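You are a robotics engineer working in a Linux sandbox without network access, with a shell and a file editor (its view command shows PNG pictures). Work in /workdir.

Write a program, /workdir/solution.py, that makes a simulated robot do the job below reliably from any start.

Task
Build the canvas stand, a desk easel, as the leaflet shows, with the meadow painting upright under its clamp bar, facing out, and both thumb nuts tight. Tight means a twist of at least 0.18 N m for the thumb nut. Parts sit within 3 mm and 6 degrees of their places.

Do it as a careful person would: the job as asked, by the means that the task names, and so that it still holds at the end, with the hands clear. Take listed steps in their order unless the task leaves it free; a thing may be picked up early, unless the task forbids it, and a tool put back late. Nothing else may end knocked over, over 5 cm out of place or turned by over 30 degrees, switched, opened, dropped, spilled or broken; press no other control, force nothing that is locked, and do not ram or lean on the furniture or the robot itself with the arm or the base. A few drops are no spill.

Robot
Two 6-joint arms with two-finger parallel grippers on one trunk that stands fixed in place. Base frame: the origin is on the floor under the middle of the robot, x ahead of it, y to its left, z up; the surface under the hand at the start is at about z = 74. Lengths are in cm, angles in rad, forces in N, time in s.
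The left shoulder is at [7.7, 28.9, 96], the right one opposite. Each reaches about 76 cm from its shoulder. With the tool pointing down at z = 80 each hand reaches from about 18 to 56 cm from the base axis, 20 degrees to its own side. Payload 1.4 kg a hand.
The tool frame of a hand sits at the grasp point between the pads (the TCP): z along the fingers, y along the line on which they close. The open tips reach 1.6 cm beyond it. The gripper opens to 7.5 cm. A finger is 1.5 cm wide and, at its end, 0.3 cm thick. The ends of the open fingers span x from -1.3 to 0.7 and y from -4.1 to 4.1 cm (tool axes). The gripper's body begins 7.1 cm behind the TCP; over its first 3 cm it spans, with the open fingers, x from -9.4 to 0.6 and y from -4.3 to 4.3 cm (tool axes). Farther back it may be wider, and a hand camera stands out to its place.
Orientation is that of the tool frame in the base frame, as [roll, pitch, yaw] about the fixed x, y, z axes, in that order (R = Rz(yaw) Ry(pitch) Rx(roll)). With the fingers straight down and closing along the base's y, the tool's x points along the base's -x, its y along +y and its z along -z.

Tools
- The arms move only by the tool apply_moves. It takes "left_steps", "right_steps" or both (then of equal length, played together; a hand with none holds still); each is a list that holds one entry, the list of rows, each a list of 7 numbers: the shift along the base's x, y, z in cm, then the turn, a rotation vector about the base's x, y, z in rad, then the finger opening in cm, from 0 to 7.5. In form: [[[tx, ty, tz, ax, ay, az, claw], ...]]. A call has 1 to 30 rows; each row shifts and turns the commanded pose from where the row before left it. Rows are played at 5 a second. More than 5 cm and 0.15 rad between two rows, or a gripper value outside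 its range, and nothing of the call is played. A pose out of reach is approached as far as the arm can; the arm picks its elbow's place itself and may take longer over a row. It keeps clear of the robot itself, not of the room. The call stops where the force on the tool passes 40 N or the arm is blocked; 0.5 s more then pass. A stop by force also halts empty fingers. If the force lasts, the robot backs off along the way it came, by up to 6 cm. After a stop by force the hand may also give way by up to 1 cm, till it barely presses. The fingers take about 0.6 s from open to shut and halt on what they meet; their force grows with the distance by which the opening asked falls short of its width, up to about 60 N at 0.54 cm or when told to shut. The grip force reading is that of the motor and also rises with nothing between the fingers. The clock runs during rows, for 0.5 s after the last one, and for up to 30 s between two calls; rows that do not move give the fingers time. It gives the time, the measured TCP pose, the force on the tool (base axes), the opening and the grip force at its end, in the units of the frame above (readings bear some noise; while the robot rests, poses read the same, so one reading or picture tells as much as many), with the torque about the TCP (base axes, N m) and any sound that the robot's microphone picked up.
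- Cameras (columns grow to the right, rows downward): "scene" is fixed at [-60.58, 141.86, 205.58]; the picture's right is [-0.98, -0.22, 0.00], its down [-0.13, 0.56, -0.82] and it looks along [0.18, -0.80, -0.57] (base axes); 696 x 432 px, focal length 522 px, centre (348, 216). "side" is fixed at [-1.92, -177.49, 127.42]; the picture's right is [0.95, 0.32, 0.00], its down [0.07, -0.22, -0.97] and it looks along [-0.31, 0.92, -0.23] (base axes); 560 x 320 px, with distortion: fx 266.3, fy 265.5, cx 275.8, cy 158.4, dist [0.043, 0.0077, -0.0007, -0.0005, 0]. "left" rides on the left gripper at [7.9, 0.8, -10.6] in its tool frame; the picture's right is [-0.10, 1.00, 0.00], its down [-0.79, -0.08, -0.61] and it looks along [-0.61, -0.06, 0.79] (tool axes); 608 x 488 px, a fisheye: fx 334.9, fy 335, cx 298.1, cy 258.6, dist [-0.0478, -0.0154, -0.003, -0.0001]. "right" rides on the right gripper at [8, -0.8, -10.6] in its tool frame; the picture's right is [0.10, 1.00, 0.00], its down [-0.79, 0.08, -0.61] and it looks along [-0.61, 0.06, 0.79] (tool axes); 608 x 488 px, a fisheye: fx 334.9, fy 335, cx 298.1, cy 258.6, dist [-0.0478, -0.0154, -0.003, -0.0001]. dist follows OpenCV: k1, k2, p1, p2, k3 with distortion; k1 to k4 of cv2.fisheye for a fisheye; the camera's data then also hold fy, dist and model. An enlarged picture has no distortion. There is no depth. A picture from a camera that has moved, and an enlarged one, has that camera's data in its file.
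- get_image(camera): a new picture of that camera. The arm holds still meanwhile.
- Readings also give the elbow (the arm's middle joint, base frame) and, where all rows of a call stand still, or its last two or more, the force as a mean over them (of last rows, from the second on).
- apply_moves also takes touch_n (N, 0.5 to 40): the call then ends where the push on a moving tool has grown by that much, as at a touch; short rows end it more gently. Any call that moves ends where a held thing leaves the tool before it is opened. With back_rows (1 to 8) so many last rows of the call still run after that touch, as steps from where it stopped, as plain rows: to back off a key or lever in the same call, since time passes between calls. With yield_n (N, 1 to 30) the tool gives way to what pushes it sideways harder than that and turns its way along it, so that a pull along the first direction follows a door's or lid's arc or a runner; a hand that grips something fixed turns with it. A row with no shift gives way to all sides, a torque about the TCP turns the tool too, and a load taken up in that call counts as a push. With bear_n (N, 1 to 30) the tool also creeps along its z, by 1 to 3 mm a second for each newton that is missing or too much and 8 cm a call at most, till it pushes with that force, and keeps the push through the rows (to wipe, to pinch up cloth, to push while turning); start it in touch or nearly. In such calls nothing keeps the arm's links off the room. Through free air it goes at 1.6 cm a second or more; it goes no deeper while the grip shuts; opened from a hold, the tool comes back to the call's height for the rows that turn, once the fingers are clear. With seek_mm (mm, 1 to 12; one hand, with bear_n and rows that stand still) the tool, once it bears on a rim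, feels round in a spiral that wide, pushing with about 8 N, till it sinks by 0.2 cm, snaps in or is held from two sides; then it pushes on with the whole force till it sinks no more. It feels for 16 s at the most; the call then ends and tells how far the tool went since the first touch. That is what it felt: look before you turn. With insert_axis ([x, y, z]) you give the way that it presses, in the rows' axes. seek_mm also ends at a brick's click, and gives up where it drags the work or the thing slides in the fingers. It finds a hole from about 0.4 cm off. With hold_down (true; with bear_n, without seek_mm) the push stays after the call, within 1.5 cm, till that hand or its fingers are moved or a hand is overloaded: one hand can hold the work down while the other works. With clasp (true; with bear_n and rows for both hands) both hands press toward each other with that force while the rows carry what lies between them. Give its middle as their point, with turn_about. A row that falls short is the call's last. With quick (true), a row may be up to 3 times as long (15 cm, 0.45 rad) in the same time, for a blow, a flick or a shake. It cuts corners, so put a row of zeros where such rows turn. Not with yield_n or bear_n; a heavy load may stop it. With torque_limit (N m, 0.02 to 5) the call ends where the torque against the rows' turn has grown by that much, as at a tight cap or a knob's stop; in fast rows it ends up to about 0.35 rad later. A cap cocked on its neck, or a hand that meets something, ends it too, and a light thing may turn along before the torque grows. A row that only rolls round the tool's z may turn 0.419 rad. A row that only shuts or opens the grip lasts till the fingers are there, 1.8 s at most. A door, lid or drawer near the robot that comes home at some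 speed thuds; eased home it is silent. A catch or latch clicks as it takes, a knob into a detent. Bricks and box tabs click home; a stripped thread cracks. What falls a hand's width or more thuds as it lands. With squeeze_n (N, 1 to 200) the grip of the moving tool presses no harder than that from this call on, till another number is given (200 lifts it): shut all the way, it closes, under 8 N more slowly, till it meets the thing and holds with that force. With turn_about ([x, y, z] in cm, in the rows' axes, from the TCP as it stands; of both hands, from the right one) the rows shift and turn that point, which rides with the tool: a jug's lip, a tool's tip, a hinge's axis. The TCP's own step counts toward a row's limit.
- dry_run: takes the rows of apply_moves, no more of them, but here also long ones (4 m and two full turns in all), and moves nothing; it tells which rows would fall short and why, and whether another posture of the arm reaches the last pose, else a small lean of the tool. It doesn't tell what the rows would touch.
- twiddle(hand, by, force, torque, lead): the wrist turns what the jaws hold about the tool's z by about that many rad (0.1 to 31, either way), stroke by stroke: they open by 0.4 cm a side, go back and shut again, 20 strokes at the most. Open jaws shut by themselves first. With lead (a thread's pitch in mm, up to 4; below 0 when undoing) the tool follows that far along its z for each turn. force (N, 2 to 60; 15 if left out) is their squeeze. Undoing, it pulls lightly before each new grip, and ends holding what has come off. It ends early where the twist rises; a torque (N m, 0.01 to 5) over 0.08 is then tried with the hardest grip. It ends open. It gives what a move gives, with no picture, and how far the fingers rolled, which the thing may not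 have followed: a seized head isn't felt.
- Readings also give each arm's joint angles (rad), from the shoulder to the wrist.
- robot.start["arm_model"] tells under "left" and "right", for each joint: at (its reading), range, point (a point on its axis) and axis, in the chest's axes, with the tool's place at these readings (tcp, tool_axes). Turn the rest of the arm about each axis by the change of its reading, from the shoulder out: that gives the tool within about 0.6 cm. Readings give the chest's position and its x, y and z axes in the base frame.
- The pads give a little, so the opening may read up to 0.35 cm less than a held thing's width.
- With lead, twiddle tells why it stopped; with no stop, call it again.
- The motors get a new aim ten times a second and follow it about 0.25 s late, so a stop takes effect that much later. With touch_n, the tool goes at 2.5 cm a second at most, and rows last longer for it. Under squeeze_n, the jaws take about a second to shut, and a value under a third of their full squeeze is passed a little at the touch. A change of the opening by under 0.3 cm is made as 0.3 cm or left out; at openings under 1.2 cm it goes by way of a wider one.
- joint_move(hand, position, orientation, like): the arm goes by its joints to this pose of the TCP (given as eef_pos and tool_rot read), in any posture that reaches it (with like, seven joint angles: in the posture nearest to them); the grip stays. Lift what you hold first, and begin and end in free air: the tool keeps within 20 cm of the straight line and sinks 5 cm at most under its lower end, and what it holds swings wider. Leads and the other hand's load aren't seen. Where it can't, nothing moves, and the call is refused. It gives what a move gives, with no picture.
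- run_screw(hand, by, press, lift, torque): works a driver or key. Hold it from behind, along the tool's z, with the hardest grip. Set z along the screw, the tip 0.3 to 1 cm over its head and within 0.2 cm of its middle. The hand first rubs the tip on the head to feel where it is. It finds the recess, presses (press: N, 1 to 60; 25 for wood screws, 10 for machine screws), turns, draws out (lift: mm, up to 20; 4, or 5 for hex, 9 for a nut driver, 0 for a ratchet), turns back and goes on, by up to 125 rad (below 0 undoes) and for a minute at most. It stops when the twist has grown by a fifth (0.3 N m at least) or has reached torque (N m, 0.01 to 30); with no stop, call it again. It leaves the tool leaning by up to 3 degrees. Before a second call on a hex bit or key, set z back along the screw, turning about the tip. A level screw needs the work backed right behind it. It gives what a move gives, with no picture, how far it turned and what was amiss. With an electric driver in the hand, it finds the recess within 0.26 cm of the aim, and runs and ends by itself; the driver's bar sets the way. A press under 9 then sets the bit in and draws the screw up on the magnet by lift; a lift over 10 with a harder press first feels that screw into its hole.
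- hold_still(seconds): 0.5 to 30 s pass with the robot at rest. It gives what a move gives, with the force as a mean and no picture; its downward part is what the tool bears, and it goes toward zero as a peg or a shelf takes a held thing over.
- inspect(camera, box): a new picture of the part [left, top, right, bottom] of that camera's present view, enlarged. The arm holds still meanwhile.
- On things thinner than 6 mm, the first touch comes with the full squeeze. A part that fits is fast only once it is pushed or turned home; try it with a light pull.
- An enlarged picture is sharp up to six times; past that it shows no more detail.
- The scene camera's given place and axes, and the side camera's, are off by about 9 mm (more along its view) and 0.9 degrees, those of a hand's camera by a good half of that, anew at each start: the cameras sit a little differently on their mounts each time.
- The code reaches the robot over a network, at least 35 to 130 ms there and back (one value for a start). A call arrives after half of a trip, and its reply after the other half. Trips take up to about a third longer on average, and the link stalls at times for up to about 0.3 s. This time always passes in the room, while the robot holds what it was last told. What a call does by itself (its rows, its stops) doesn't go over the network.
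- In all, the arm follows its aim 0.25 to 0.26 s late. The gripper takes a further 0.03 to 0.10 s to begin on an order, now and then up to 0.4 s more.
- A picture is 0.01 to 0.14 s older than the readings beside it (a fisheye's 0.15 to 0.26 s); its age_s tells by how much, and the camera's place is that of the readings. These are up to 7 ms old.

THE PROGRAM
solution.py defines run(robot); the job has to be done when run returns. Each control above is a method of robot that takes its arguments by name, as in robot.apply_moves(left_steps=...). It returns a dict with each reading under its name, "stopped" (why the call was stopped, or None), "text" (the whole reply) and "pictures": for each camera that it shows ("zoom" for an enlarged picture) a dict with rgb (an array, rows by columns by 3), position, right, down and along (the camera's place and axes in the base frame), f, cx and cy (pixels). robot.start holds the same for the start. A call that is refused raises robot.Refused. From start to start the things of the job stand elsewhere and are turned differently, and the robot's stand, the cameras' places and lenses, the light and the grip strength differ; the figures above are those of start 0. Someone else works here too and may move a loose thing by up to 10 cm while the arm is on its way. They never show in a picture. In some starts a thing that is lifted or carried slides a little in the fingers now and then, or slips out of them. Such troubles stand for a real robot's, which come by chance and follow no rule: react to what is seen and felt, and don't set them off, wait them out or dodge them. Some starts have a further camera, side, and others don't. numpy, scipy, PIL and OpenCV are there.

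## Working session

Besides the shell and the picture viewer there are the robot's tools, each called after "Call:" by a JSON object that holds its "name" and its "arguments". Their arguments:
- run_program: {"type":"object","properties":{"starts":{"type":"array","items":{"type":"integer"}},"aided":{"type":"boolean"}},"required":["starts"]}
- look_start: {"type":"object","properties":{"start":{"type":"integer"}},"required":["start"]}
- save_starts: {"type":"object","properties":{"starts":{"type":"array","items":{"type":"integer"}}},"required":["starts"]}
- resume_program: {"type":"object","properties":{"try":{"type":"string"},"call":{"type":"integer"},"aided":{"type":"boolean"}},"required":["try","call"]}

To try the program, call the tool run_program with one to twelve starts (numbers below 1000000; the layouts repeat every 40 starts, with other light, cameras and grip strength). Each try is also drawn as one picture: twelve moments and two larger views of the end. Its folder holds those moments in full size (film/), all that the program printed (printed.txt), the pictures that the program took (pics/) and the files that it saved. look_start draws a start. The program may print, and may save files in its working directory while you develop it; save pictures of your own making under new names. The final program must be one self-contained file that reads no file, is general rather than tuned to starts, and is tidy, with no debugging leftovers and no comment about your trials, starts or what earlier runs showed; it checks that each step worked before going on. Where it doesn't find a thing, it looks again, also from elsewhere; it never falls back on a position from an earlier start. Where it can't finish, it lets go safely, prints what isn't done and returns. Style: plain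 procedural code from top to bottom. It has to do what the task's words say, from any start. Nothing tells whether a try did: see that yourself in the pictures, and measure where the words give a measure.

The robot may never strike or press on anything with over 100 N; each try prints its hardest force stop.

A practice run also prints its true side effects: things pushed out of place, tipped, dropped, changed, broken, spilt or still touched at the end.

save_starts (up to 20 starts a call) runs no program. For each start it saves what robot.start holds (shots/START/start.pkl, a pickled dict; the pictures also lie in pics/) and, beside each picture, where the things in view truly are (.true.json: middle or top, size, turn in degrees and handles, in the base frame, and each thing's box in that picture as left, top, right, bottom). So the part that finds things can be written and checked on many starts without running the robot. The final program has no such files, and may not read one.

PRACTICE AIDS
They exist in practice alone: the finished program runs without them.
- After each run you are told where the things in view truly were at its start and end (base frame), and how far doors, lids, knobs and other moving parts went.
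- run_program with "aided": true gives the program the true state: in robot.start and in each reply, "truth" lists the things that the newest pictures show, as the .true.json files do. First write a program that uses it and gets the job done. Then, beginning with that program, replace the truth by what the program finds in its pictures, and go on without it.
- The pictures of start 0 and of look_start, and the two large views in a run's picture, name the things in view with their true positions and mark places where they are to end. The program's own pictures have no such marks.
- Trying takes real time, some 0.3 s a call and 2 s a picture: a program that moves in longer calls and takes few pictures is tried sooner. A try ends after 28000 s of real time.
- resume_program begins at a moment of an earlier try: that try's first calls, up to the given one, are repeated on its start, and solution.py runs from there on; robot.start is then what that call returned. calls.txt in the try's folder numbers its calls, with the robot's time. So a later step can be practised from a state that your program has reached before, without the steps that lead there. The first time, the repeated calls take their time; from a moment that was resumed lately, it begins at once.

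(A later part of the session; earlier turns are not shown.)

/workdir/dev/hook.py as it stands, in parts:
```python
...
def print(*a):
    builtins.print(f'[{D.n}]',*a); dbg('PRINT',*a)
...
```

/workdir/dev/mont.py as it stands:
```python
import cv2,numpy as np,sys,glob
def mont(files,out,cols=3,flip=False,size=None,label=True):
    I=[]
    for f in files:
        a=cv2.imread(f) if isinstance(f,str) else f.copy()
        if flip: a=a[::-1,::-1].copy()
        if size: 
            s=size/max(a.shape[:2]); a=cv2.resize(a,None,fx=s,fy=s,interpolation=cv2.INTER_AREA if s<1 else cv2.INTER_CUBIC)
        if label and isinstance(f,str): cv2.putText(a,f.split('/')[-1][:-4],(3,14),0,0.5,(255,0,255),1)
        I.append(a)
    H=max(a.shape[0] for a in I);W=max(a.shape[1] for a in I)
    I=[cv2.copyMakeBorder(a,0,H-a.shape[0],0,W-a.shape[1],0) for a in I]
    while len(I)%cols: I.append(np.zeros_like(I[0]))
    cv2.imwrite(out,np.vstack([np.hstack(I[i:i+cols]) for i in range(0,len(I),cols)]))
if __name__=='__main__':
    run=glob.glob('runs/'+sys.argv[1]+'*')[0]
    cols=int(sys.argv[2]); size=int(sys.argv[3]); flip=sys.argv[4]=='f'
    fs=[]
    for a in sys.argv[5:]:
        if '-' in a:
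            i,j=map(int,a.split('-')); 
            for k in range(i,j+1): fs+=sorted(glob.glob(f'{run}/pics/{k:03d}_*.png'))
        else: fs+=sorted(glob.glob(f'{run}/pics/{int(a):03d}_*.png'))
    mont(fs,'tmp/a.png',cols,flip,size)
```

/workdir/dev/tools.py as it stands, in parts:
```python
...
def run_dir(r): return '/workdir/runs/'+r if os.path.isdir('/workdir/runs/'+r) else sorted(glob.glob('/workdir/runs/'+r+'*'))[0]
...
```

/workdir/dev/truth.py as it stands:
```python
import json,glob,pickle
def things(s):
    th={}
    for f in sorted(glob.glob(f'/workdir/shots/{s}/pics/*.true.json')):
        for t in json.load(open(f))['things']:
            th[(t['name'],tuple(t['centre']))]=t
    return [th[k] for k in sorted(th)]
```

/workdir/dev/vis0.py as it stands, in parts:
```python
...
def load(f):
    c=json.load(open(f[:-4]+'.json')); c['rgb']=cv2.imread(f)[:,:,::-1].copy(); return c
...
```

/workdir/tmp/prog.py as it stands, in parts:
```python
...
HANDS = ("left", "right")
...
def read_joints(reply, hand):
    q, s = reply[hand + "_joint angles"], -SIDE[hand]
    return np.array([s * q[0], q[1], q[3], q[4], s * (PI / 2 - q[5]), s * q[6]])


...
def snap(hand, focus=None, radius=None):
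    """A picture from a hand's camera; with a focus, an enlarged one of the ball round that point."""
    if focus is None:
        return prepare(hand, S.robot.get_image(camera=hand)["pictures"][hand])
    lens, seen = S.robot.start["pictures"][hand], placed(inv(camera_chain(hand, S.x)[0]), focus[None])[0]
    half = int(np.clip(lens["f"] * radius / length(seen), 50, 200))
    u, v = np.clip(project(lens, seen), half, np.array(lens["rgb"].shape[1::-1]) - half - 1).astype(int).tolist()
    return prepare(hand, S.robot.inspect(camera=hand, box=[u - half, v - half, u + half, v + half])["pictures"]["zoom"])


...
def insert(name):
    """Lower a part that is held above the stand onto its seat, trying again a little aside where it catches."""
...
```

```bash
cd /workdir; cat dev/hook.py dev/trace.py; cat dev/ov.py; cat tmp/d2.py
```

```text
# =============================== DEV HOOK (never in the final program)
import pickle, time, os, copy, traceback, builtins
np.set_printoptions(precision=2, suppress=True, linewidth=200)
D = SimpleNamespace(n=0, log=[], truth=None, t0=time.time(), clock=0, pics=0)
TN={'easel base':'base','easel upright':'upright','easel ledge':'ledge','back rail':'back rail','clamp bar':'clamp bar','head rail':'head rail','thumb nut':'nut','small brush cup':'cup','poppy meadow painting':'painting','canvas rest':'rest','leaflet':'leaflet'}
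_f=open('dbg.txt','w')
def dbg(*a):
    builtins.print(f'[{D.n:4d} {D.clock:6.1f}]',*a,file=_f,flush=True)
def print(*a):
    builtins.print(f'[{D.n}]',*a); dbg('PRINT',*a)
class Proxy:
    def __init__(s,r): s.r=r; s.start=r.start; s.Refused=r.Refused
    def __getattr__(s,name):
        f=getattr(s.r,name)
        def call(**kw):
            if time.time()-D.t0>LIMIT: raise SystemError('dev time limit')
            rep=f(**kw); D.n+=1
            D.clock=rep.get('clock',D.clock)
            if rep.get('truth') is not None: D.truth=rep['truth']
            D.log.append((D.n,name,kw,{k:v for k,v in rep.items() if k!='pictures'}))
            if rep.get('stopped'): dbg('STOPPED',name,rep['stopped'])
            return rep
        return call
def snapshot():
    return copy.deepcopy({k:v for k,v in vars(S).items() if k not in('robot',)})
def overlay(pic,scale=1.5):
    im=cv2.resize(pic.lens['rgb'][:,:,::-1],None,fx=scale,fy=scale,interpolation=cv2.INTER_CUBIC)
    sol=scenery(S.x) if S.things else None
    for n in list(S.things):
        e=find_edges(pic,n,S.x,2,sol)
        if e is None: continue
        u=project(pic.lens,placed(relative_chain(pic,n,S.x)[0],e.points))
        good=(np.abs(e.offset)<1.3)*e.weight*np.clip(e.agree/0.15,0,1)/np.where(e.rim,1,.4)
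        for p,g,r in zip((u+.5)*scale-.5,good,e.rim):
            cv2.circle(im,(int(p[0]*16),int(p[1]*16)),int(13*scale**.5),((255,0,255) if r else (255,255,0)) if g>.5 else (0,0,255),-1,cv2.LINE_AA,4)
    return im[::-1,::-1].copy()
def box_centre(n):
    p=placed(where(n),form_of(n).skin); return (p.min(0)+p.max(0))/2
def compare(names=None):
    if not D.truth: return ''
    th=D.truth['things'] if isinstance(D.truth,dict) else D.truth
    out=[]
    for n in (names or S.things):
        c=[t for t in th if TN.get(t['name'])==KINDS[n] and 'centre' in t]
        if c and n in S.things:
            d=min((middle_of(n)-np.array(t['centre']) for t in c),key=length)
            out.append(f'{n}:({d[0]:.1f},{d[1]:.1f},{d[2]:.1f})')
    return ' '.join(out)
_absorb=absorb
def absorb(pic,*a,**k):
    t=time.time()
    os.makedirs('st',exist_ok=True)
    pickle.dump((pic.hand,pic.lens,{k_:v for k_,v in snapshot().items() if k_ not in('floor','grey_votes','reply')},a,k),open(f'st/{D.n:04d}.pkl','wb'))
    before={n:relative_chain(pic,n,S.x)[0] for n in S.things}
    sh=_absorb(pic,*a,**k)
    mv={n:length((relative_chain(pic,n,S.x)[0]@at(*form_of(n).middle)-before[n]@at(*form_of(n).middle))[:3,3]) for n in sh if n in S.things}
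    dbg('absorb',pic.hand,'zoom' if pic.lens.get('model')!='fisheye' else '',' '.join(f'{n}={v:.2f}'+(f'/{mv[n]:.2f}' if n in mv else '') for n,v in sh.items()),f'{time.time()-t:.1f}s')
    os.makedirs('ov',exist_ok=True); cv2.imwrite(f'ov/{D.n:04d}.jpg',overlay(pic),[1,85])
    return sh
_discover=discover
def discover(pic,name,*a,**k):
    r=_discover(pic,name,*a,**k); dbg('  discover',name,r,np.round(where(name)[2,:3]) if r else '',compare([name]) if name in S.things else '')
    if name in S.things: cv2.imwrite(f'ov/{D.n:04d}.jpg',overlay(pic),[1,85])
    return r
def checkpoint(tag):
    dbg('CHECKPOINT',tag,compare()); pickle.dump(snapshot(),open(f'ck_{D.n}.pkl','wb'))
def traced(name,ck=False):
    f=globals().get(name)
    if f is None: return
    def g(*a,**k):
        t=time.time(); args=' '.join(str(v) for v in a if isinstance(v,(str,int,float)))
        if ck: checkpoint(name+' '+args)
        dbg('>',name,args)
        try: r=f(*a,**k)
        except Trouble as e:
            dbg('<',name,args,'TROUBLE',e); raise
        dbg('<',name,args,r if isinstance(r,(str,float,bool,int)) else '',f'{time.time()-t:.1f}s'); return r
    globals()[name]=g
_begin=begin
def begin(robot):
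    if RESUME:
        vars(S).update(pickle.load(open(f'/workdir/runs/{RESUME[0]}/ck_{RESUME[1]}.pkl','rb'))); D.n=RESUME[1]
        robot.start=pickle.load(open(f'/workdir/runs/{RESUME[0]}/start.pkl','rb')); S.robot=robot
    else: _begin(robot)
    pickle.dump(robot.start,open('start.pkl','wb'))
_run=run
def run(robot):
    try: _run(Proxy(robot))
    except Exception:
        dbg(traceback.format_exc()); raise
    finally:
        checkpoint('end'); pickle.dump(D.log,open('log.pkl','wb')); builtins.print('calls',D.n,'clock',D.clock,'real',round(time.time()-D.t0))
RESUME=None
LIMIT=4500
for _n in ('survey','place_base','clear_site','present','take','hand_over','put_down','mount','drag','screw'): traced(_n,True)
for _n in ('choose_site','fetch','find','view','post_watcher','next_move','let_go','confirm','tighten'): traced(_n)
_glide=glide
def glide(hand,goal,*a,**k):
    n=D.n; r=_glide(hand,goal,*a,**k); e=step_of(inv(goal)@where(hand))
    dbg(f'  glide {hand} calls {D.n-n} err',(where(hand)-goal)[:3,3],np.degrees(e[:3]),'F',S.reply[hand+'_ft_force']); return r
_set_claw=set_claw
def set_claw(hand,o,*a):
    _set_claw(hand,o,*a); dbg(f'  claw {hand} {o:.2f} ->',S.arm[hand].opening,S.reply[hand+'_grasp_force'])
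import sys,glob; sys.path.insert(0,'/workdir/dev')
from mont import mont
run=sorted(glob.glob('/workdir/runs/'+sys.argv[1]+'*'))[0]
fs=[]
al=sorted(glob.glob(run+'/ov/*.jpg'))
for a in sys.argv[4:]:
    i,j=(map(int,a.split('-')) if '-' in a else (int(a),int(a)))
    fs+=[f for f in al if i<=int(f[-8:-4])<=j]
mont(fs,'/workdir/tmp/a.png',int(sys.argv[2]),False,int(sys.argv[3]))
import sys,pickle; sys.path.insert(0,'/workdir/dev')
from tools import *
log=pickle.load(open(run_dir(sys.argv[1])+'/log.pkl','rb'))
for n,name,kw,rep in log:
    if int(sys.argv[2])<=n<=int(sys.argv[3]) and name=='apply_moves':
        h='left' if 'left_steps' in kw else 'right'; r=np.array(kw[h+'_steps'][0])
        tr=[(t['name'][-9:],t['centre'],t['yaw']) for t in (rep.get('truth') or []) if len(sys.argv)>4 and sys.argv[4] in t['name']]
        print(n,h[0],len(r),r[:,:3].sum(0).round(1),r[-1,6].round(1),{k:v for k,v in kw.items() if 'steps' not in k and k!='insert_axis'},rep[h+'_eef_pos'],rep[h+'_ft_force'],(rep['stopped'] or '')[:60],tr)
```

```bash
cd /workdir; awk '{ if (match($0,/^\[ *[0-9]+/)) n=substr($0,2,RLENGTH-1)+0; if (n>=255 && n<=334) print }' runs/027_start1/dbg.txt | cut -c1-210; python3 dev/ov.py 027_start1 4 450 262-330
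```

```text
[ 256  483.2] absorb left  leaflet=0.78/0.30 base=0.67/0.34 upright 1=0.71/0.34 upright 2=0.63/0.27 painting=0.92/0.47 rest=0.54/0.49 clamp bar=0.79/0.40 head rail=0.56/0.47 nut 2=0.62/0.19 ledge=0.90/0.04 0.3s
[ 257  484.6]   claw right 7.00 -> 7.0 0.1
[ 259  489.5] absorb right  leaflet=0.96/0.02 base=0.73/0.08 upright 2=0.91/0.06 cup=0.52/0.06 nut 1=0.87/0.07 ledge=0.73/0.12 nut 2=0.86/0.05 0.2s
[ 261  493.2]   glide right calls 2 err [ 0.08 -0.04 -0.02] [ 0.44 -0.1   0.27] F [-1.0, -1.0, -0.8]
[ 262  493.2] absorb right  leaflet=0.96/0.42 base=0.73/0.10 upright 2=0.92/0.11 cup=0.14/0.40 nut 1=0.85/0.10 ledge=0.22/0.13 nut 2=0.86/0.29 0.3s
[ 263  494.6]   glide right calls 1 err [-0.04  0.03 -0.04] [-0.25 -0.    0.01] F [-1.5, -1.5, -0.3]
[ 264  496.1]   claw right 0.00 -> 5.21 52.2
[ 265  497.1]   claw left 6.98 -> 7.0 0.1
[ 266  499.6]   glide left calls 1 err [ 0.07 -0.28  0.11] [ 0.25  0.25 -0.84] F [1.8, 0.5, -0.2]
[ 267  499.6] absorb right  leaflet=0.96/0.30 base=0.71/0.20 upright 2=0.85/0.16 cup=0.24/0.30 nut 1=0.83/0.18 nut 2=0.84/0.23 ledge=0.62/1.60 0.6s
[ 267  499.6]   discover cup False  cup:(1.8,-0.1,-0.0)
[ 267  499.6] < hand_over ledge  44.3s
[ 267  499.6] > next_move ledge
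[ 267  499.6] < next_move ledge  0.2s
[ 267  499.6] CHECKPOINT hand_over ledge leaflet:(-0.4,-0.6,-0.1) base:(1.1,-0.1,0.1) painting:(0.9,-0.4,-0.0) clamp bar:(0.8,-0.0,-0.0) upright 1:(1.1,-0.1,-0.0) upright 2:(1.1,0.0,-0.0) back rail:(0.4,-0.1,0.
[ 267  499.6] > hand_over ledge
[ 270  509.9] absorb right  leaflet=0.74/0.37 base=0.79/0.25 upright 1=0.79/0.23 upright 2=0.93/0.21 cup=0.35/0.36 nut 1=0.83/0.22 nut 2=0.66/0.26 ledge=0.86/0.16 0.6s
[ 270  509.9]   discover cup False  cup:(1.8,-0.1,-0.0)
[ 271  511.8]   claw left 7.00 -> 7.0 0.1
[ 273  516.9] absorb left  base=0.85/0.03 upright 1=0.85/0.07 upright 2=0.84/0.03 painting=0.74/0.11 rest=0.70/0.10 clamp bar=0.85/0.05 back rail=0.87/0.12 head rail=0.66/0.09 nut 1=0.85/0.03 ledge=0.41/0.06 0.
[ 273  516.9]   discover cup False  cup:(1.8,-0.1,-0.0)
[ 276  521.3]   glide left calls 3 err [-0.16  0.17 -0.43] [ 0.22  0.39 -0.34] F [2.9, -0.3, 1.5]
[ 277  521.3] absorb left  base=0.84/0.20 upright 1=0.84/0.20 upright 2=0.94/0.18 painting=0.84/0.24 rest=0.66/0.24 clamp bar=0.89/0.20 back rail=0.88/0.22 head rail=0.73/0.22 ledge=0.07/0.19 0.4s
[ 277  521.3]   discover cup False  cup:(1.8,-0.1,-0.0)
[ 280  525.2]   glide left calls 3 err [0.12 0.05 0.08] [-0.21  0.1  -0.01] F [-1.3, 0.7, 1.3]
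[ 281  526.6]   claw left 0.00 -> 0.56 52.3
[ 282  527.8]   claw left 7.00 -> 7.03 0.2
[ 283  530.1]   glide left calls 1 err [-0.12 -0.2  -0.05] [ 0.09  0.06 -0.4 ] F [2.6, -1.4, 0.6]
[ 284  530.1] absorb left  base=0.85/0.07 upright 1=0.86/0.06 upright 2=0.84/0.06 painting=0.69/0.07 rest=0.67/0.08 clamp bar=0.87/0.06 back rail=0.83/0.06 head rail=0.65/0.07 ledge=0.50/0.55 0.4s
[ 284  530.1]   discover cup False  cup:(1.8,-0.1,-0.0)
[ 284  530.1] < hand_over ledge TROUBLE the fingers did not close on the ledge
[ 284  530.1] < fetch ledge TROUBLE the fingers did not close on the ledge
[ 284  530.1] < present ledge TROUBLE the fingers did not close on the ledge
[ 284  530.1] < mount ledge TROUBLE the fingers did not close on the ledge
[ 284  530.1] PRINT Setback: the fingers did not close on the ledge.
[ 285  533.7] > find base
[ 285  533.7] < find base  0.0s
[ 285  533.7] CHECKPOINT mount ledge leaflet:(-0.4,-0.6,-0.1) base:(1.1,-0.1,0.1) painting:(0.9,-0.4,-0.0) rest:(1.1,-2.1,-0.0) clamp bar:(0.8,-0.0,-0.0) upright 1:(1.0,-0.1,-0.0) upright 2:(1.1,0.0,-0.0) back 
[ 285  533.7] > mount ledge
[ 285  533.7] CHECKPOINT present ledge leaflet:(-0.4,-0.6,-0.1) base:(1.1,-0.1,0.1) painting:(0.9,-0.4,-0.0) rest:(1.1,-2.1,-0.0) clamp bar:(0.8,-0.0,-0.0) upright 1:(1.0,-0.1,-0.0) upright 2:(1.1,0.0,-0.0) bac
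[ 285  533.7] > present ledge
[ 285  533.7] > fetch ledge
[ 285  533.7] > next_move ledge
[ 285  533.7] < next_move ledge  0.5s
[ 285  533.7] CHECKPOINT hand_over ledge leaflet:(-0.4,-0.6,-0.1) base:(1.1,-0.1,0.1) painting:(0.9,-0.4,-0.0) rest:(1.1,-2.1,-0.0) clamp bar:(0.8,-0.0,-0.0) upright 1:(1.0,-0.1,-0.0) upright 2:(1.1,0.0,-0.0) b
[ 285  533.7] > hand_over ledge
[ 288  542.6] absorb right  leaflet=0.89/0.26 upright 2=0.86/0.12 cup=0.46/0.27 nut 2=0.83/0.20 ledge=0.57/1.23 0.3s
[ 288  542.6]   discover cup False  cup:(1.8,-0.1,-0.0)
[ 289  544.1]   claw left 7.00 -> 7.03 0.1
[ 291  550.0] absorb left  base=0.91/0.06 upright 1=0.92/0.03 upright 2=0.52/0.03 painting=0.92/0.06 rest=0.64/0.06 clamp bar=0.89/0.02 back rail=0.33/0.06 head rail=0.76/0.02 ledge=0.09/0.01 0.6s
[ 291  550.0]   discover cup False  cup:(1.8,-0.1,-0.0)
[ 294  555.6]   glide left calls 3 err [ 0.   -0.03  0.01] [ 0.06 -0.15  0.26] F [0.9, -0.8, -0.5]
[ 295  555.6] absorb left  base=0.88/0.13 upright 1=0.93/0.12 upright 2=0.51/0.09 painting=0.95/0.18 rest=0.65/0.18 clamp bar=0.89/0.11 back rail=0.25/0.13 head rail=0.72/0.13 ledge=0.09/0.05 0.6s
[ 295  555.6]   discover cup False  cup:(1.8,-0.1,-0.0)
[ 297  558.8]   glide left calls 2 err [-0.1  -0.06 -0.01] [-0.13  0.1  -0.39] F [-1.9, 0.1, -0.7]
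[ 298  559.9]   claw left 0.00 -> 0.0 40.0
[ 299  561.0]   claw left 7.00 -> 7.0 0.1
[ 300  563.8]   glide left calls 1 err [ 0.1   0.04 -0.  ] [-0.36  0.49  0.01] F [-1.8, -0.8, -1.4]
[ 301  563.8] absorb left  base=0.86/0.25 upright 1=0.89/0.24 upright 2=0.68/0.21 painting=0.94/0.31 rest=0.66/0.33 clamp bar=0.88/0.28 back rail=0.11/0.35 head rail=0.62/0.32 ledge=0.34/0.14 1.2s
[ 301  563.8]   discover back rail False  
[ 301  563.8]   discover cup False  cup:(1.8,-0.1,-0.0)
[ 301  563.8] < hand_over ledge TROUBLE the fingers did not close on the ledge
[ 301  563.8] < fetch ledge TROUBLE the fingers did not close on the ledge
[ 301  563.8] < present ledge TROUBLE the fingers did not close on the ledge
[ 301  563.8] < mount ledge TROUBLE the fingers did not close on the ledge
[ 301  563.8] PRINT Setback: the fingers did not close on the ledge.
[ 302  569.0] > find base
[ 302  569.0] < find base  0.0s
[ 302  569.0] CHECKPOINT mount ledge base:(1.1,-0.1,0.1) painting:(0.9,-0.4,-0.0) clamp bar:(0.8,-0.0,-0.0) upright 1:(1.0,-0.1,-0.0) upright 2:(1.1,0.0,-0.0) head rail:(0.6,-0.1,-0.0) cup:(1.8,-0.1,-0.0) nut 1
[ 302  569.0] > mount ledge
[ 302  569.0] CHECKPOINT present ledge base:(1.1,-0.1,0.1) painting:(0.9,-0.4,-0.0) clamp bar:(0.8,-0.0,-0.0) upright 1:(1.0,-0.1,-0.0) upright 2:(1.1,0.0,-0.0) head rail:(0.6,-0.1,-0.0) cup:(1.8,-0.1,-0.0) nut
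[ 302  569.0] > present ledge
[ 302  569.0] > fetch ledge
[ 302  569.0] > next_move ledge
[ 302  569.0] < next_move ledge  0.3s
[ 302  569.0] CHECKPOINT hand_over ledge base:(1.1,-0.1,0.1) painting:(0.9,-0.4,-0.0) clamp bar:(0.8,-0.0,-0.0) upright 1:(1.0,-0.1,-0.0) upright 2:(1.1,0.0,-0.0) head rail:(0.6,-0.1,-0.0) cup:(1.8,-0.1,-0.0) n
[ 302  569.0] > hand_over ledge
[ 304  572.9] absorb right  leaflet=0.85/0.22 base=0.76/0.18 upright 1=0.68/0.15 upright 2=0.91/0.15 painting=0.78/0.17 cup=0.36/0.21 nut 1=0.73/0.16 nut 2=0.72/0.17 ledge=0.20/0.00 1.1s
[ 304  572.9]   discover back rail False  
[ 304  572.9]   discover cup False  cup:(1.8,-0.1,-0.0)
[ 305  575.8]   claw left 7.00 -> 7.0 0.2
[ 307  579.4] absorb left  base=0.83/0.13 upright 1=0.88/0.13 upright 2=0.89/0.10 painting=0.94/0.17 rest=0.48/0.19 clamp bar=0.73/0.16 head rail=0.85/0.19 ledge=0.96/2.47 0.5s
[ 307  579.4]   discover back rail True [-0. -0.  1.] back rail:(0.4,-0.1,-0.0)
[ 307  579.4]   discover cup False  cup:(1.8,-0.1,-0.0)
[ 308  582.0]   glide left calls 1 err [-0.07 -0.08 -0.06] [ 0.1   0.17 -0.09] F [-1.2, 1.7, -0.7]
[ 308  582.0] < hand_over ledge TROUBLE the ledge is not where it was
[ 308  582.0] < fetch ledge TROUBLE the ledge is not where it was
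[ 308  582.0] < present ledge TROUBLE the ledge is not where it was
[ 308  582.0] < mount ledge TROUBLE the ledge is not where it was
[ 308  582.0] PRINT Setback: the ledge is not where it was.
[ 308  582.0] > find base
[ 308  582.0] < find base  0.0s
[ 308  582.0] CHECKPOINT mount ledge base:(1.1,-0.1,0.1) painting:(0.9,-0.4,-0.0) rest:(1.1,-2.1,-0.0) clamp bar:(0.8,-0.0,-0.0) upright 1:(1.0,-0.1,-0.0) upright 2:(1.1,0.0,-0.0) head rail:(0.6,-0.1,-0.0) cup:
[ 308  582.0] > mount ledge
[ 308  582.0] CHECKPOINT present ledge base:(1.1,-0.1,0.1) painting:(0.9,-0.4,-0.0) rest:(1.1,-2.1,-0.0) clamp bar:(0.8,-0.0,-0.0) upright 1:(1.0,-0.1,-0.0) upright 2:(1.1,0.0,-0.0) head rail:(0.6,-0.1,-0.0) cu
[ 308  582.0] > present ledge
[ 308  582.0] > fetch ledge
[ 308  582.0] > next_move ledge
[ 308  582.0] < next_move ledge  0.3s
[ 308  582.0] CHECKPOINT hand_over ledge base:(1.1,-0.1,0.1) painting:(0.9,-0.4,-0.0) rest:(1.1,-2.1,-0.0) clamp bar:(0.8,-0.0,-0.0) upright 1:(1.0,-0.1,-0.0) upright 2:(1.1,0.0,-0.0) head rail:(0.6,-0.1,-0.0) 
[ 308  582.0] > hand_over ledge
[ 311  592.5] absorb right  leaflet=0.91/0.20 cup=0.85/0.22 nut 2=0.87/0.16 ledge=0.40/0.00 0.6s
[ 311  592.5]   discover back rail False  back rail:(0.5,-0.1,-0.0)
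[ 312  594.6]   claw left 7.00 -> 7.0 0.1
[ 314  601.3] absorb left  leaflet=0.93/0.06 base=0.69/0.11 upright 1=0.82/0.12 upright 2=0.59/0.10 painting=0.92/0.15 rest=0.60/0.16 nut 1=0.65/0.10 ledge=0.69/0.14 0.5s
[ 314  601.3]   discover back rail False  back rail:(0.5,-0.1,-0.0)
[ 315  603.7]   glide left calls 1 err [-0.12 -0.03  0.04] [-0.13 -0.41  0.36] F [0.1, 0.6, -0.7]
[ 316  603.7] absorb left  leaflet=0.93/0.21 base=0.64/0.22 upright 1=0.79/0.27 upright 2=0.63/0.21 painting=0.91/0.34 rest=0.65/0.34 nut 1=0.45/0.16 ledge=0.86/0.17 0.2s
[ 316  603.7]   discover back rail False  back rail:(0.5,-0.1,-0.0)
[ 317  605.5]   glide left calls 1 err [ 0.08  0.06 -0.04] [0.16 0.09 0.19] F [-0.6, 0.8, 1.0]
[ 318  607.0]   claw left 0.00 -> 5.21 51.8
[ 319  607.9]   claw right 7.01 -> 7.0 0.1
[ 320  610.3]   glide right calls 1 err [0.06 0.07 0.25] [ 0.33  0.32 -0.42] F [0.6, 3.3, 0.5]
[ 321  610.3] absorb left  leaflet=0.93/0.11 base=0.67/0.07 upright 1=0.87/0.07 upright 2=0.67/0.06 painting=0.92/0.09 rest=0.60/0.09 clamp bar=0.31/0.05 nut 1=0.45/0.06 ledge=0.74/0.20 1.5s
[ 321  610.3]   discover back rail False  back rail:(0.5,-0.1,-0.0)
[ 321  610.3] < hand_over ledge  54.5s
[ 321  610.3] < fetch ledge  54.8s
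[ 322  616.9] STOPPED apply_moves stopped in row 21 (left hand): the force on the tool passed its limit at 44 N (the readings are from after the stop) (hand on the other arm); the commanded pose is now the meas
[ 323  617.9] < present ledge TROUBLE the left hand was stopped: stopped in row 21 (left hand): the force on the tool passed its limit at 44 N (the readings are from after the stop) (hand on the other arm); the
[ 323  617.9] < mount ledge TROUBLE the left hand was stopped: stopped in row 21 (left hand): the force on the tool passed its limit at 44 N (the readings are from after the stop) (hand on the other arm); the c
[ 323  617.9] PRINT Setback: the left hand was stopped: stopped in row 21 (left hand): the force on the tool passed its limit at 44 N (the readings are from after the stop) (hand on the other arm); the commande
[ 325  623.1] > find base
[ 325  623.1] < find base  0.0s
[ 325  623.1] CHECKPOINT mount ledge leaflet:(-0.4,-0.6,-0.1) base:(1.1,-0.1,0.1) painting:(0.9,-0.4,-0.0) clamp bar:(0.8,-0.0,-0.0) upright 1:(1.1,-0.1,-0.1) upright 2:(1.2,-0.0,-0.0) head rail:(0.6,-0.1,-0.0)
[ 325  623.1] > mount ledge
[ 325  623.1] CHECKPOINT present ledge leaflet:(-0.4,-0.6,-0.1) base:(1.1,-0.1,0.1) painting:(0.9,-0.4,-0.0) clamp bar:(0.8,-0.0,-0.0) upright 1:(1.1,-0.1,-0.1) upright 2:(1.2,-0.0,-0.0) head rail:(0.6,-0.1,-0.
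[ 325  623.1] > present ledge
[ 325  623.1] > fetch ledge
[ 325  623.1] < fetch ledge  0.0s
[ 326  625.8] STOPPED apply_moves stopped in row 8 (left hand): the force on the tool passed its limit at 48 N (the readings are from after the stop) (hand on the other arm); the commanded pose is now the measu
[ 327  626.9] < present ledge TROUBLE the left hand was stopped: stopped in row 8 (left hand): the force on the tool passed its limit at 48 N (the readings are from after the stop) (hand on the other arm); the 
[ 327  626.9] < mount ledge TROUBLE the left hand was stopped: stopped in row 8 (left hand): the force on the tool passed its limit at 48 N (the readings are from after the stop) (hand on the other arm); the co
[ 327  626.9] PRINT Setback: the left hand was stopped: stopped in row 8 (left hand): the force on the tool passed its limit at 48 N (the readings are from after the stop) (hand on the other arm); the commanded
[ 329  632.0] > find base
[ 329  632.0] < find base  0.0s
[ 329  632.0] CHECKPOINT mount ledge base:(1.1,-0.1,0.1) painting:(0.9,-0.4,-0.0) clamp bar:(0.8,-0.0,-0.0) upright 1:(1.1,-0.1,-0.1) upright 2:(1.2,-0.0,-0.0) head rail:(0.6,-0.1,-0.0) cup:(1.8,-0.1,-0.0) nut 
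[ 329  632.0] > mount ledge
[ 329  632.0] CHECKPOINT present ledge base:(1.1,-0.1,0.1) painting:(0.9,-0.4,-0.0) clamp bar:(0.8,-0.0,-0.0) upright 1:(1.1,-0.1,-0.1) upright 2:(1.2,-0.0,-0.0) head rail:(0.6,-0.1,-0.0) cup:(1.8,-0.1,-0.0) nu
[ 329  632.0] > present ledge
[ 329  632.0] > fetch ledge
[ 329  632.0] < fetch ledge  0.0s
[ 331  634.9] absorb left  base=0.76/0.23 upright 1=0.80/0.19 upright 2=0.79/0.19 painting=0.94/0.29 rest=0.75/0.32 clamp bar=0.94/0.29 head rail=0.92/0.34 back rail=0.96/0.42 ledge=0.67/1.45 0.4s
[ 331  634.9] < present ledge  5.6s
[ 331  634.9] > post_watcher ledge
[ 332  636.5]   claw right 7.50 -> 7.49 0.0
[ 334  644.4] < post_watcher ledge True 11.3s
[ 334  644.4] CHECKPOINT posted base:(1.1,-0.1,0.1) painting:(0.9,-0.4,-0.0) rest:(1.1,-2.1,-0.0) clamp bar:(0.8,-0.0,-0.0) upright 1:(1.1,-0.1,-0.1) upright 2:(1.2,-0.1,-0.0) head rail:(0.6,-0.1,-0.0) cup:(1.8
```

View /workdir/tmp/a.png

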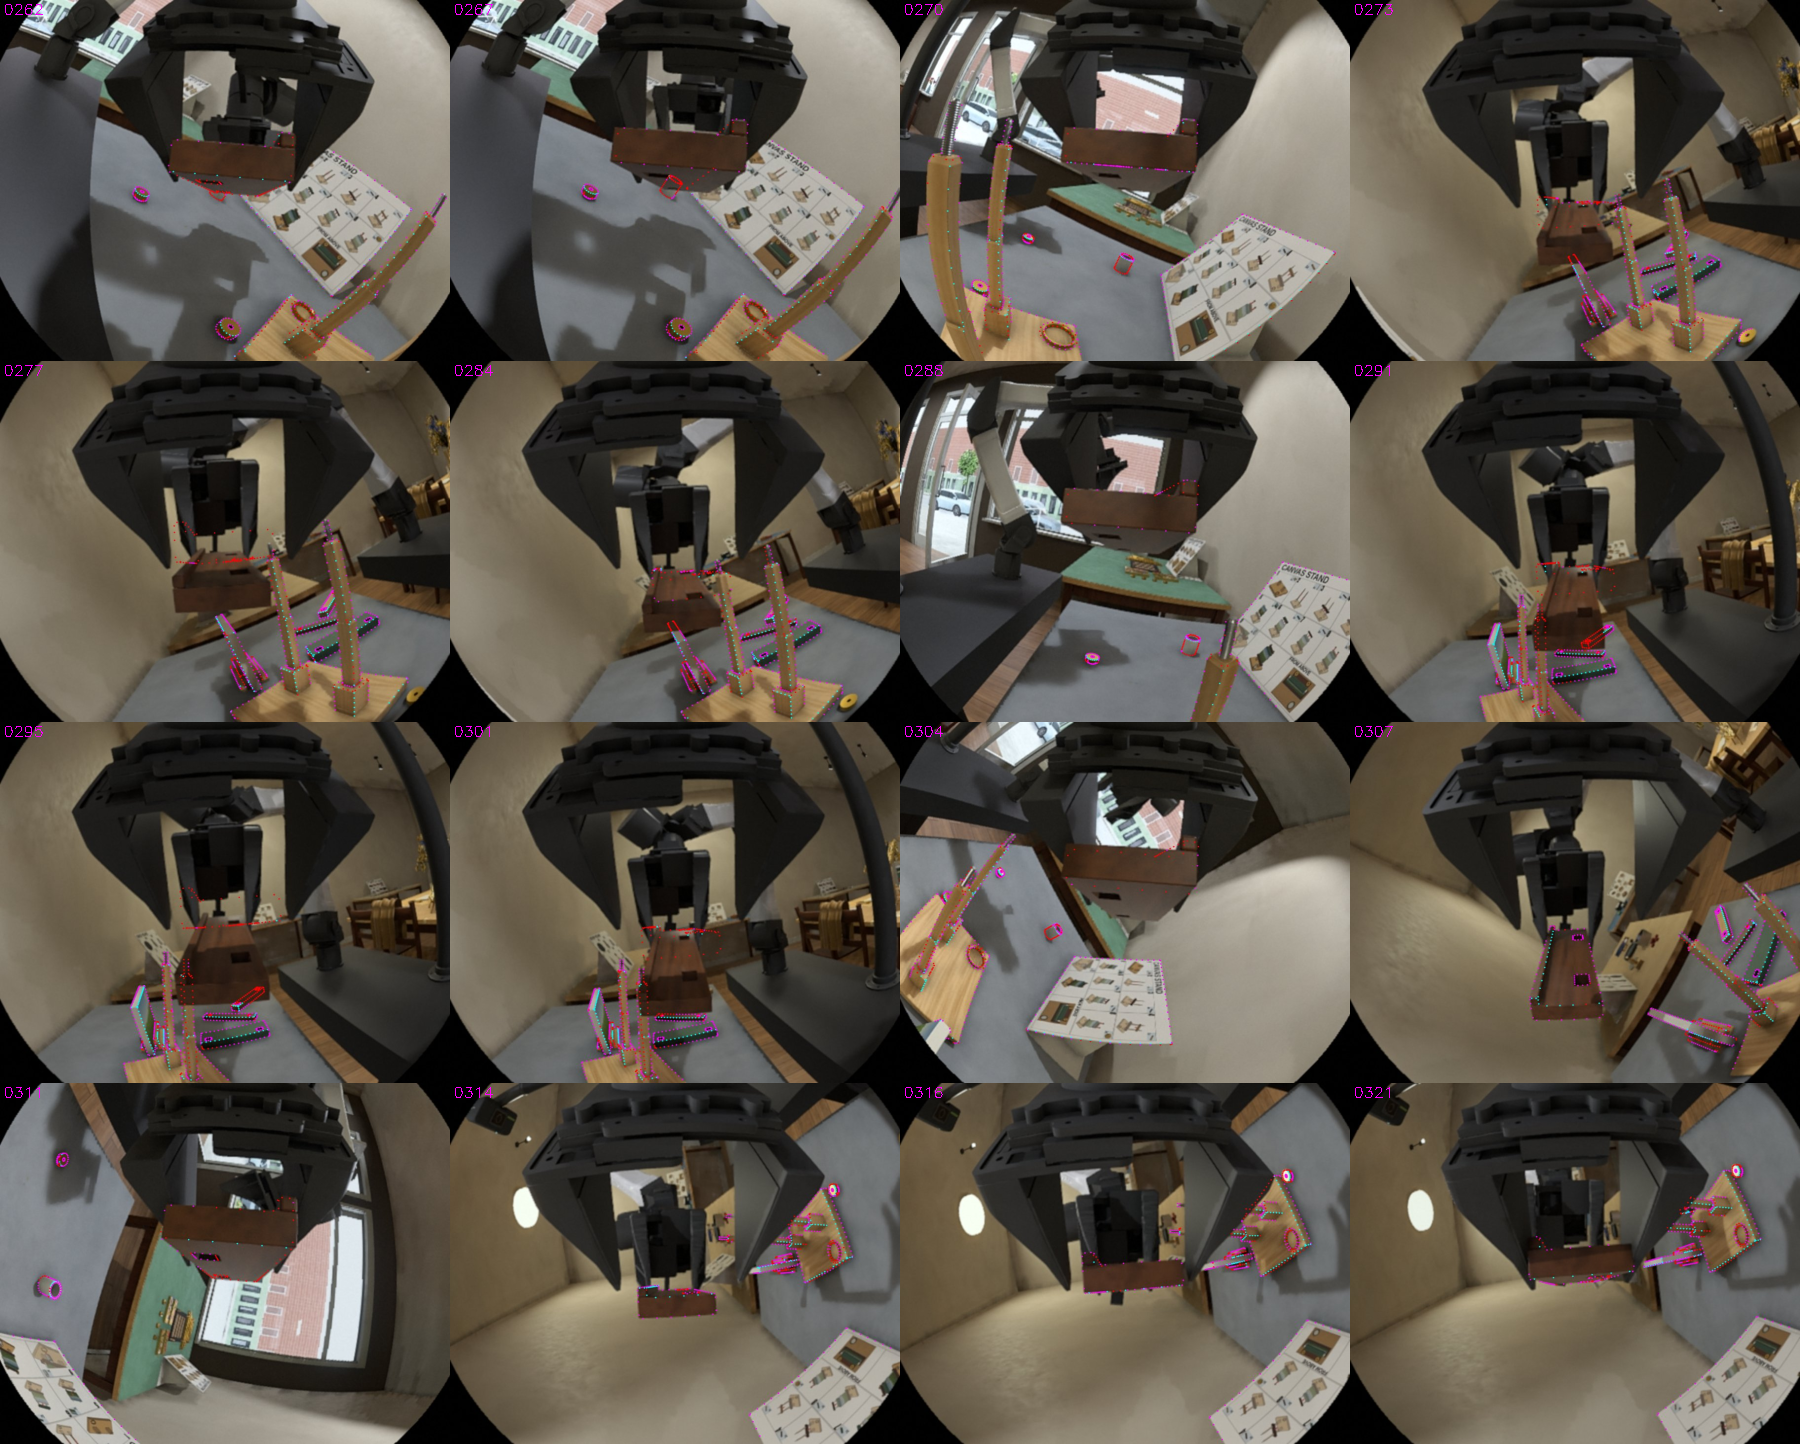

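```bash
cd /workdir; cat dev/tools.py | head -80; python3 tmp/d2.py 027_start1 319 331; cat > tmp/e1.py <<'E'
import sys,pickle; sys.path.insert(0,'/workdir/dev')
from tools import *
log=pickle.load(open(run_dir(sys.argv[1])+'/log.pkl','rb'))
for n,name,kw,rep in log:
    if int(sys.argv[2])<=n<=int(sys.argv[3]) and name!='get_image':
        print(n,name,rep['text'][:int(sys.argv[4])].replace('\n',' | '))
        if len(sys.argv)>5: print('    ',[np.round(read_joints(rep,h),2) for h in HANDS if h+'_joint angles' in rep])
E
python3 tmp/e1.py 027_start1 320 330 420 1
```

```text
import sys,pickle,time,os
sys.path.insert(0,'/workdir/tmp'); sys.path.insert(0,'/workdir/dev')
import prog as G
from prog import *
from truth import things
from mont import mont
np.set_printoptions(precision=3,suppress=True,linewidth=200)
TN={'easel base':'base','easel upright':'upright','easel ledge':'ledge','back rail':'back rail','clamp bar':'clamp bar','head rail':'head rail','thumb nut':'nut','small brush cup':'cup','poppy meadow painting':'painting','canvas rest':'rest','leaflet':'leaflet'}
def true_pose(t):
    k=TN[t['name']]; f=SHAPES[k]; c=t['centre']; R=turn(2,np.radians(t['yaw']))
    if k=='leaflet': return at(c[0],c[1],74)@R
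    if k=='painting': return at(c[0],c[1],74.8)@R
    if k=='upright': return at(c[0],c[1],74.6)@R@turn(0,-PI/2)@at(z=-11.55)
    return at(c[0],c[1],0)@R@f.lies[0]
def truth_poses(s):
    out={}
    for t in things(s):
        k=TN[t['name']]; n=k if k in KINDS else (k+' 1' if k+' 1' not in out else k+' 2')
        out[n]=true_pose(t)
    return out
def load_start(s):
    return SimpleNamespace(start=pickle.load(open(f'/workdir/shots/{s}/start.pkl','rb')))
def overlay(pic,names=None,scale=1,x=None,flip=True):
    x=S.x if x is None else x
    im=cv2.resize(pic.lens['rgb'][:,:,::-1],None,fx=scale,fy=scale,interpolation=cv2.INTER_CUBIC)
    sol=scenery(x) if S.things else None
    for n in (names or list(S.things)):
        e=find_edges(pic,n,x,2,sol)
        if e is None: continue
        u=project(pic.lens,placed(relative_chain(pic,n,x)[0],e.points))
        good=(np.abs(e.offset)<1.3)*e.weight*np.clip(e.agree/0.15,0,1)/np.where(e.rim,1,.4)
        for p,g,r in zip((u+.5)*scale-.5,good,e.rim):
            cv2.circle(im,(int(p[0]*16),int(p[1]*16)),int(13*scale**.5),((255,0,255) if r else (255,255,0)) if g>.5 else (0,0,255),-1,cv2.LINE_AA,4)
    return im[::-1,::-1].copy() if flip else im
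import glob
def run_dir(r): return '/workdir/runs/'+r if os.path.isdir('/workdir/runs/'+r) else sorted(glob.glob('/workdir/runs/'+r+'*'))[0]
def load_st(r,n):
    h,lens,st,a,k=pickle.load(open(f'{run_dir(r)}/st/{n:04d}.pkl','rb'))
    vars(S).update(st); return prepare(h,lens)
def load_ck(r,n):
    vars(S).update(pickle.load(open(f'{run_dir(r)}/ck_{n}.pkl','rb')))
    S.robot=SimpleNamespace(start=pickle.load(open(f'{run_dir(r)}/start.pkl','rb')))
def st_list(r): return [int(f[-8:-4]) for f in sorted(glob.glob(run_dir(r)+'/st/*.pkl'))]
def fmt(sh): return ' '.join(f'{n}={v:.2f}' for n,v in sh.items())
def plan_view(title='',k=5):
    im=np.full((int(95*k),int(130*k),3),235,np.uint8)
    px=lambda p:np.stack([(65-p[...,1])*k,(95-p[...,0])*k],-1).astype(np.int32)
    for h in (30,-30):
        for r in (50,60,70): cv2.circle(im,tuple(px(np.array([6,h])).tolist()),r*k,(200,200,200),1)
    cv2.rectangle(im,tuple(px(np.array([17,43])).tolist()),tuple(px(np.array([0,-43])).tolist()),(80,80,80),-1)
    if getattr(S,'site',None) is not None: cv2.polylines(im,[cv2.convexHull(px(placed(S.site,form_of('base').skin)))],True,(0,0,255),1)
    for n in S.things:
        f=form_of(n); c={'leaflet':(255,255,255),'clamp bar':(60,140,60),'ledge':(40,60,120),'head rail':(40,60,120),'painting':(200,150,50),'cup':(180,180,180),'nut':(0,190,220)}.get(KINDS[n],(110,170,210))
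        for T,h in zip(where(n)@f.poses,f.half):
            hull=cv2.convexHull(px(placed(T,np.stack(grid(*[(-a,a) for a in h]),-1)))); cv2.fillConvexPoly(im,hull,c); cv2.polylines(im,[hull],True,(0,0,0),1)
    cv2.putText(im,str(title),(5,20),0,0.7,(0,0,0),2); return im
319 r 1 [0. 0. 0.] 7.0 {'squeeze_n': 200} [46.27, 11.29, 112.8] [-1.7, -1.1, 0.2]  []
320 r 9 [-1.4 -4.8 -0.2] 7.0 {} [44.98, 6.55, 112.81] [0.6, 3.3, 0.5]  []
322 l 26 [ -8.3 -30.1  -8. ] 0.0 {} [43.12, 8.45, 94.55] [-0.7, -0.4, 0.3] stopped in row 21 (left hand): the force on the tool passed  []
324 l 10 [-2.4  2.1  2.4] 0.0 {} [41.05, 9.96, 97.42] [0.9, -0.5, -0.2]  []
325 r 10 [-0.8 -3.9 -0. ] 7.0 {} [45.01, 1.42, 111.89] [1.2, 1.6, -0.6]  []
326 l 11 [ -4.  -15.6   4.7] 0.0 {} [38.23, 2.86, 98.12] [-1.6, 1.1, -0.9] stopped in row 8 (left hand): the force on the tool passed i []
328 l 10 [-2.   2.3  2.6] 0.0 {} [36.5, 4.16, 101.13] [1.3, -0.3, 0.4]  []
329 r 10 [-0.8 -3.9  0.1] 7.0 {} [44.58, -3.52, 111.74] [2.0, 1.3, 0.6]  []
330 l 9 [ 0.5 -9.7  0.9] 0.0 {} [36.88, -5.1, 101.95] [-2.0, 2.1, 0.0]  []
320 apply_moves clock: 610.3 | left_eef_pos: [45.42, 24.44, 110.11] | left_tool_rot: [1.528, -0.035, 0.731] | left_ft_force: [-0.1, 0.3, -0.1] | left_mean force: [-0.18, -0.11, -0.06] | left_wrist_torque: [0.13, -0.03, 0.02] | left_grip_width: 5.21 | left_grasp_force: 52.2 | left_joint angles: [-0.154, -0.209, 0.0, 2.573, -0.873, 0.578, -1.538] | left_elbow: [2.49, 29.5, 121.79] | right_eef_pos: [44.98, 6.55, 112.81] | right_tool_rot: [-1.534, -0.113, -0
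     [array([ 0.15, -0.21,  2.57, -0.87, -0.99,  1.54]), array([ 0.64,  0.18,  2.06, -0.72,  0.62, -1.66])]
322 apply_moves clock: 616.9 | left_eef_pos: [43.12, 8.45, 94.55] | left_tool_rot: [2.641, 0.719, 1.749] | left_ft_force: [-0.7, -0.4, 0.3] | left_wrist_torque: [0.14, 0.11, -0.02] | left_grip_width: 5.21 | left_grasp_force: 51.5 | left_joint angles: [0.538, 0.063, 0.0, 2.114, 0.122, 1.45, -0.609] | left_elbow: [9.22, 28.12, 122.3] | left hand out of reach, approached as far as the arm can: row 20 (row 20: the arm would meet the other arm; short by 2
     [array([-0.54,  0.06,  2.11,  0.12, -0.12,  0.61]), array([ 0.61,  0.17,  2.07, -0.66,  0.63, -1.69])]
323 hold_still clock: 617.9 | left_eef_pos: [43.13, 8.41, 94.57] | left_tool_rot: [2.641, 0.722, 1.749] | left_ft_force: [1.0, 1.2, 0.2] | left_mean force: [0.38, 1.57, 0.14] | left_wrist_torque: [0.0, 0.03, -0.07] | left_grip_width: 5.21 | left_grasp_force: 51.9 | left_joint angles: [0.536, 0.063, 0.0, 2.114, 0.12, 1.447, -0.609] | left_elbow: [9.22, 28.12, 122.3] | right_eef_pos: [45.84, 5.27, 111.83] | right_tool_rot: [-1.574, -0.113, -0.335] | right_f
     [array([-0.54,  0.06,  2.11,  0.12, -0.12,  0.61]), array([ 0.61,  0.17,  2.07, -0.67,  0.63, -1.69])]
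324 apply_moves clock: 620.5 | left_eef_pos: [41.05, 9.96, 97.42] | left_tool_rot: [2.624, 0.751, 1.728] | left_ft_force: [0.9, -0.5, -0.2] | left_mean force: [0.9, -1.26, -0.08] | left_wrist_torque: [0.06, 0.0, 0.01] | left_grip_width: 5.21 | left_grasp_force: 51.5 | left_joint angles: [0.518, -0.084, 0.0, 2.159, 0.194, 1.417, -0.614] | left_elbow: [5.79, 30.1, 122.3] | right_eef_pos: [45.77, 5.36, 112.16] | right_tool_rot: [-1.563, -0.106, -0.332] | righ
     [array([-0.52, -0.08,  2.16,  0.19, -0.15,  0.61]), array([ 0.61,  0.17,  2.07, -0.68,  0.63, -1.67])]
325 apply_moves clock: 623.1 | left_eef_pos: [41.05, 9.96, 97.43] | left_tool_rot: [2.624, 0.751, 1.728] | left_ft_force: [1.1, -1.3, 1.3] | left_mean force: [0.98, -0.6, -0.2] | left_wrist_torque: [0.06, 0.05, -0.01] | left_grip_width: 5.21 | left_grasp_force: 51.7 | left_joint angles: [0.518, -0.084, 0.0, 2.159, 0.194, 1.417, -0.614] | left_elbow: [5.79, 30.1, 122.3] | right_eef_pos: [45.01, 1.42, 111.89] | right_tool_rot: [-1.573, -0.101, -0.339] | righ
     [array([-0.52, -0.08,  2.16,  0.19, -0.15,  0.61]), array([ 0.53,  0.07,  2.19, -0.68,  0.7 , -1.67])]
326 apply_moves clock: 625.8 | left_eef_pos: [38.23, 2.86, 98.12] | left_tool_rot: [2.824, 0.73, 1.885] | left_ft_force: [-1.6, 1.1, -0.9] | left_wrist_torque: [0.1, 0.09, 0.02] | left_grip_width: 5.21 | left_grasp_force: 51.8 | left_joint angles: [0.717, 0.045, 0.0, 1.937, 0.377, 1.513, -0.394] | left_elbow: [8.4, 27.89, 122.41] | right_eef_pos: [45.24, 0.47, 111.42] | right_tool_rot: [-1.593, -0.119, -0.333] | right_ft_force: [-2.8, -1.4, -1.5] | right_w
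     [array([-0.72,  0.04,  1.94,  0.38, -0.06,  0.39]), array([ 0.5 ,  0.06,  2.19, -0.65,  0.73, -1.71])]
327 hold_still clock: 626.9 | left_eef_pos: [38.31, 2.56, 98.27] | left_tool_rot: [2.827, 0.745, 1.878] | left_ft_force: [-0.2, 1.9, -0.6] | left_mean force: [-0.21, 1.3, -0.15] | left_wrist_torque: [0.04, 0.07, -0.02] | left_grip_width: 5.21 | left_grasp_force: 51.7 | left_joint angles: [0.716, 0.045, 0.0, 1.937, 0.365, 1.499, -0.394] | left_elbow: [8.4, 27.89, 122.41] | right_eef_pos: [45.38, 0.38, 111.53] | right_tool_rot: [-1.592, -0.119, -0.337] | ri
     [array([-0.72,  0.04,  1.94,  0.36, -0.07,  0.39]), array([ 0.5 ,  0.06,  2.19, -0.65,  0.73, -1.71])]
328 apply_moves clock: 629.4 | left_eef_pos: [36.5, 4.16, 101.13] | left_tool_rot: [2.819, 0.772, 1.864] | left_ft_force: [1.3, -0.3, 0.4] | left_mean force: [0.4, 0.04, 0.17] | left_wrist_torque: [0.08, 0.04, -0.01] | left_grip_width: 5.21 | left_grasp_force: 52.2 | left_joint angles: [0.709, -0.077, 0.0, 1.958, 0.44, 1.484, -0.398] | left_elbow: [6.0, 30.0, 122.31] | right_eef_pos: [45.38, 0.39, 111.54] | right_tool_rot: [-1.592, -0.119, -0.337] | right_
     [array([-0.71, -0.08,  1.96,  0.44, -0.09,  0.4 ]), array([ 0.5 ,  0.06,  2.19, -0.65,  0.73, -1.71])]
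329 apply_moves clock: 632.0 | left_eef_pos: [36.51, 4.16, 101.16] | left_tool_rot: [2.817, 0.771, 1.864] | left_ft_force: [0.7, -0.3, 0.7] | left_mean force: [0.34, -0.2, 0.23] | left_wrist_torque: [0.05, 0.04, 0.03] | left_grip_width: 5.21 | left_grasp_force: 52.1 | left_joint angles: [0.709, -0.077, 0.0, 1.958, 0.44, 1.482, -0.398] | left_elbow: [6.0, 30.0, 122.31] | right_eef_pos: [44.58, -3.52, 111.74] | right_tool_rot: [-1.583, -0.12, -0.346] | right
     [array([-0.71, -0.08,  1.96,  0.44, -0.09,  0.4 ]), array([ 0.4 , -0.03,  2.29, -0.66,  0.82, -1.7 ])]
330 apply_moves clock: 634.9 | left_eef_pos: [36.88, -5.1, 101.95] | left_tool_rot: [2.838, 0.944, 1.732] | left_ft_force: [-2.0, 2.1, 0.0] | left_mean force: [-1.69, 2.26, 0.21] | left_wrist_torque: [0.14, 0.1, 0.0] | left_grip_width: 5.18 | left_grasp_force: 51.5 | left_joint angles: [0.813, 0.089, 0.0, 1.854, 0.234, 1.382, -0.342] | left_elbow: [9.01, 26.9, 122.32] | right_eef_pos: [44.59, -3.54, 111.73] | right_tool_rot: [-1.583, -0.12, -0.346] | right
     [array([-0.81,  0.09,  1.85,  0.23, -0.19,  0.34]), array([ 0.4 , -0.03,  2.29, -0.66,  0.82, -1.7 ])]
```

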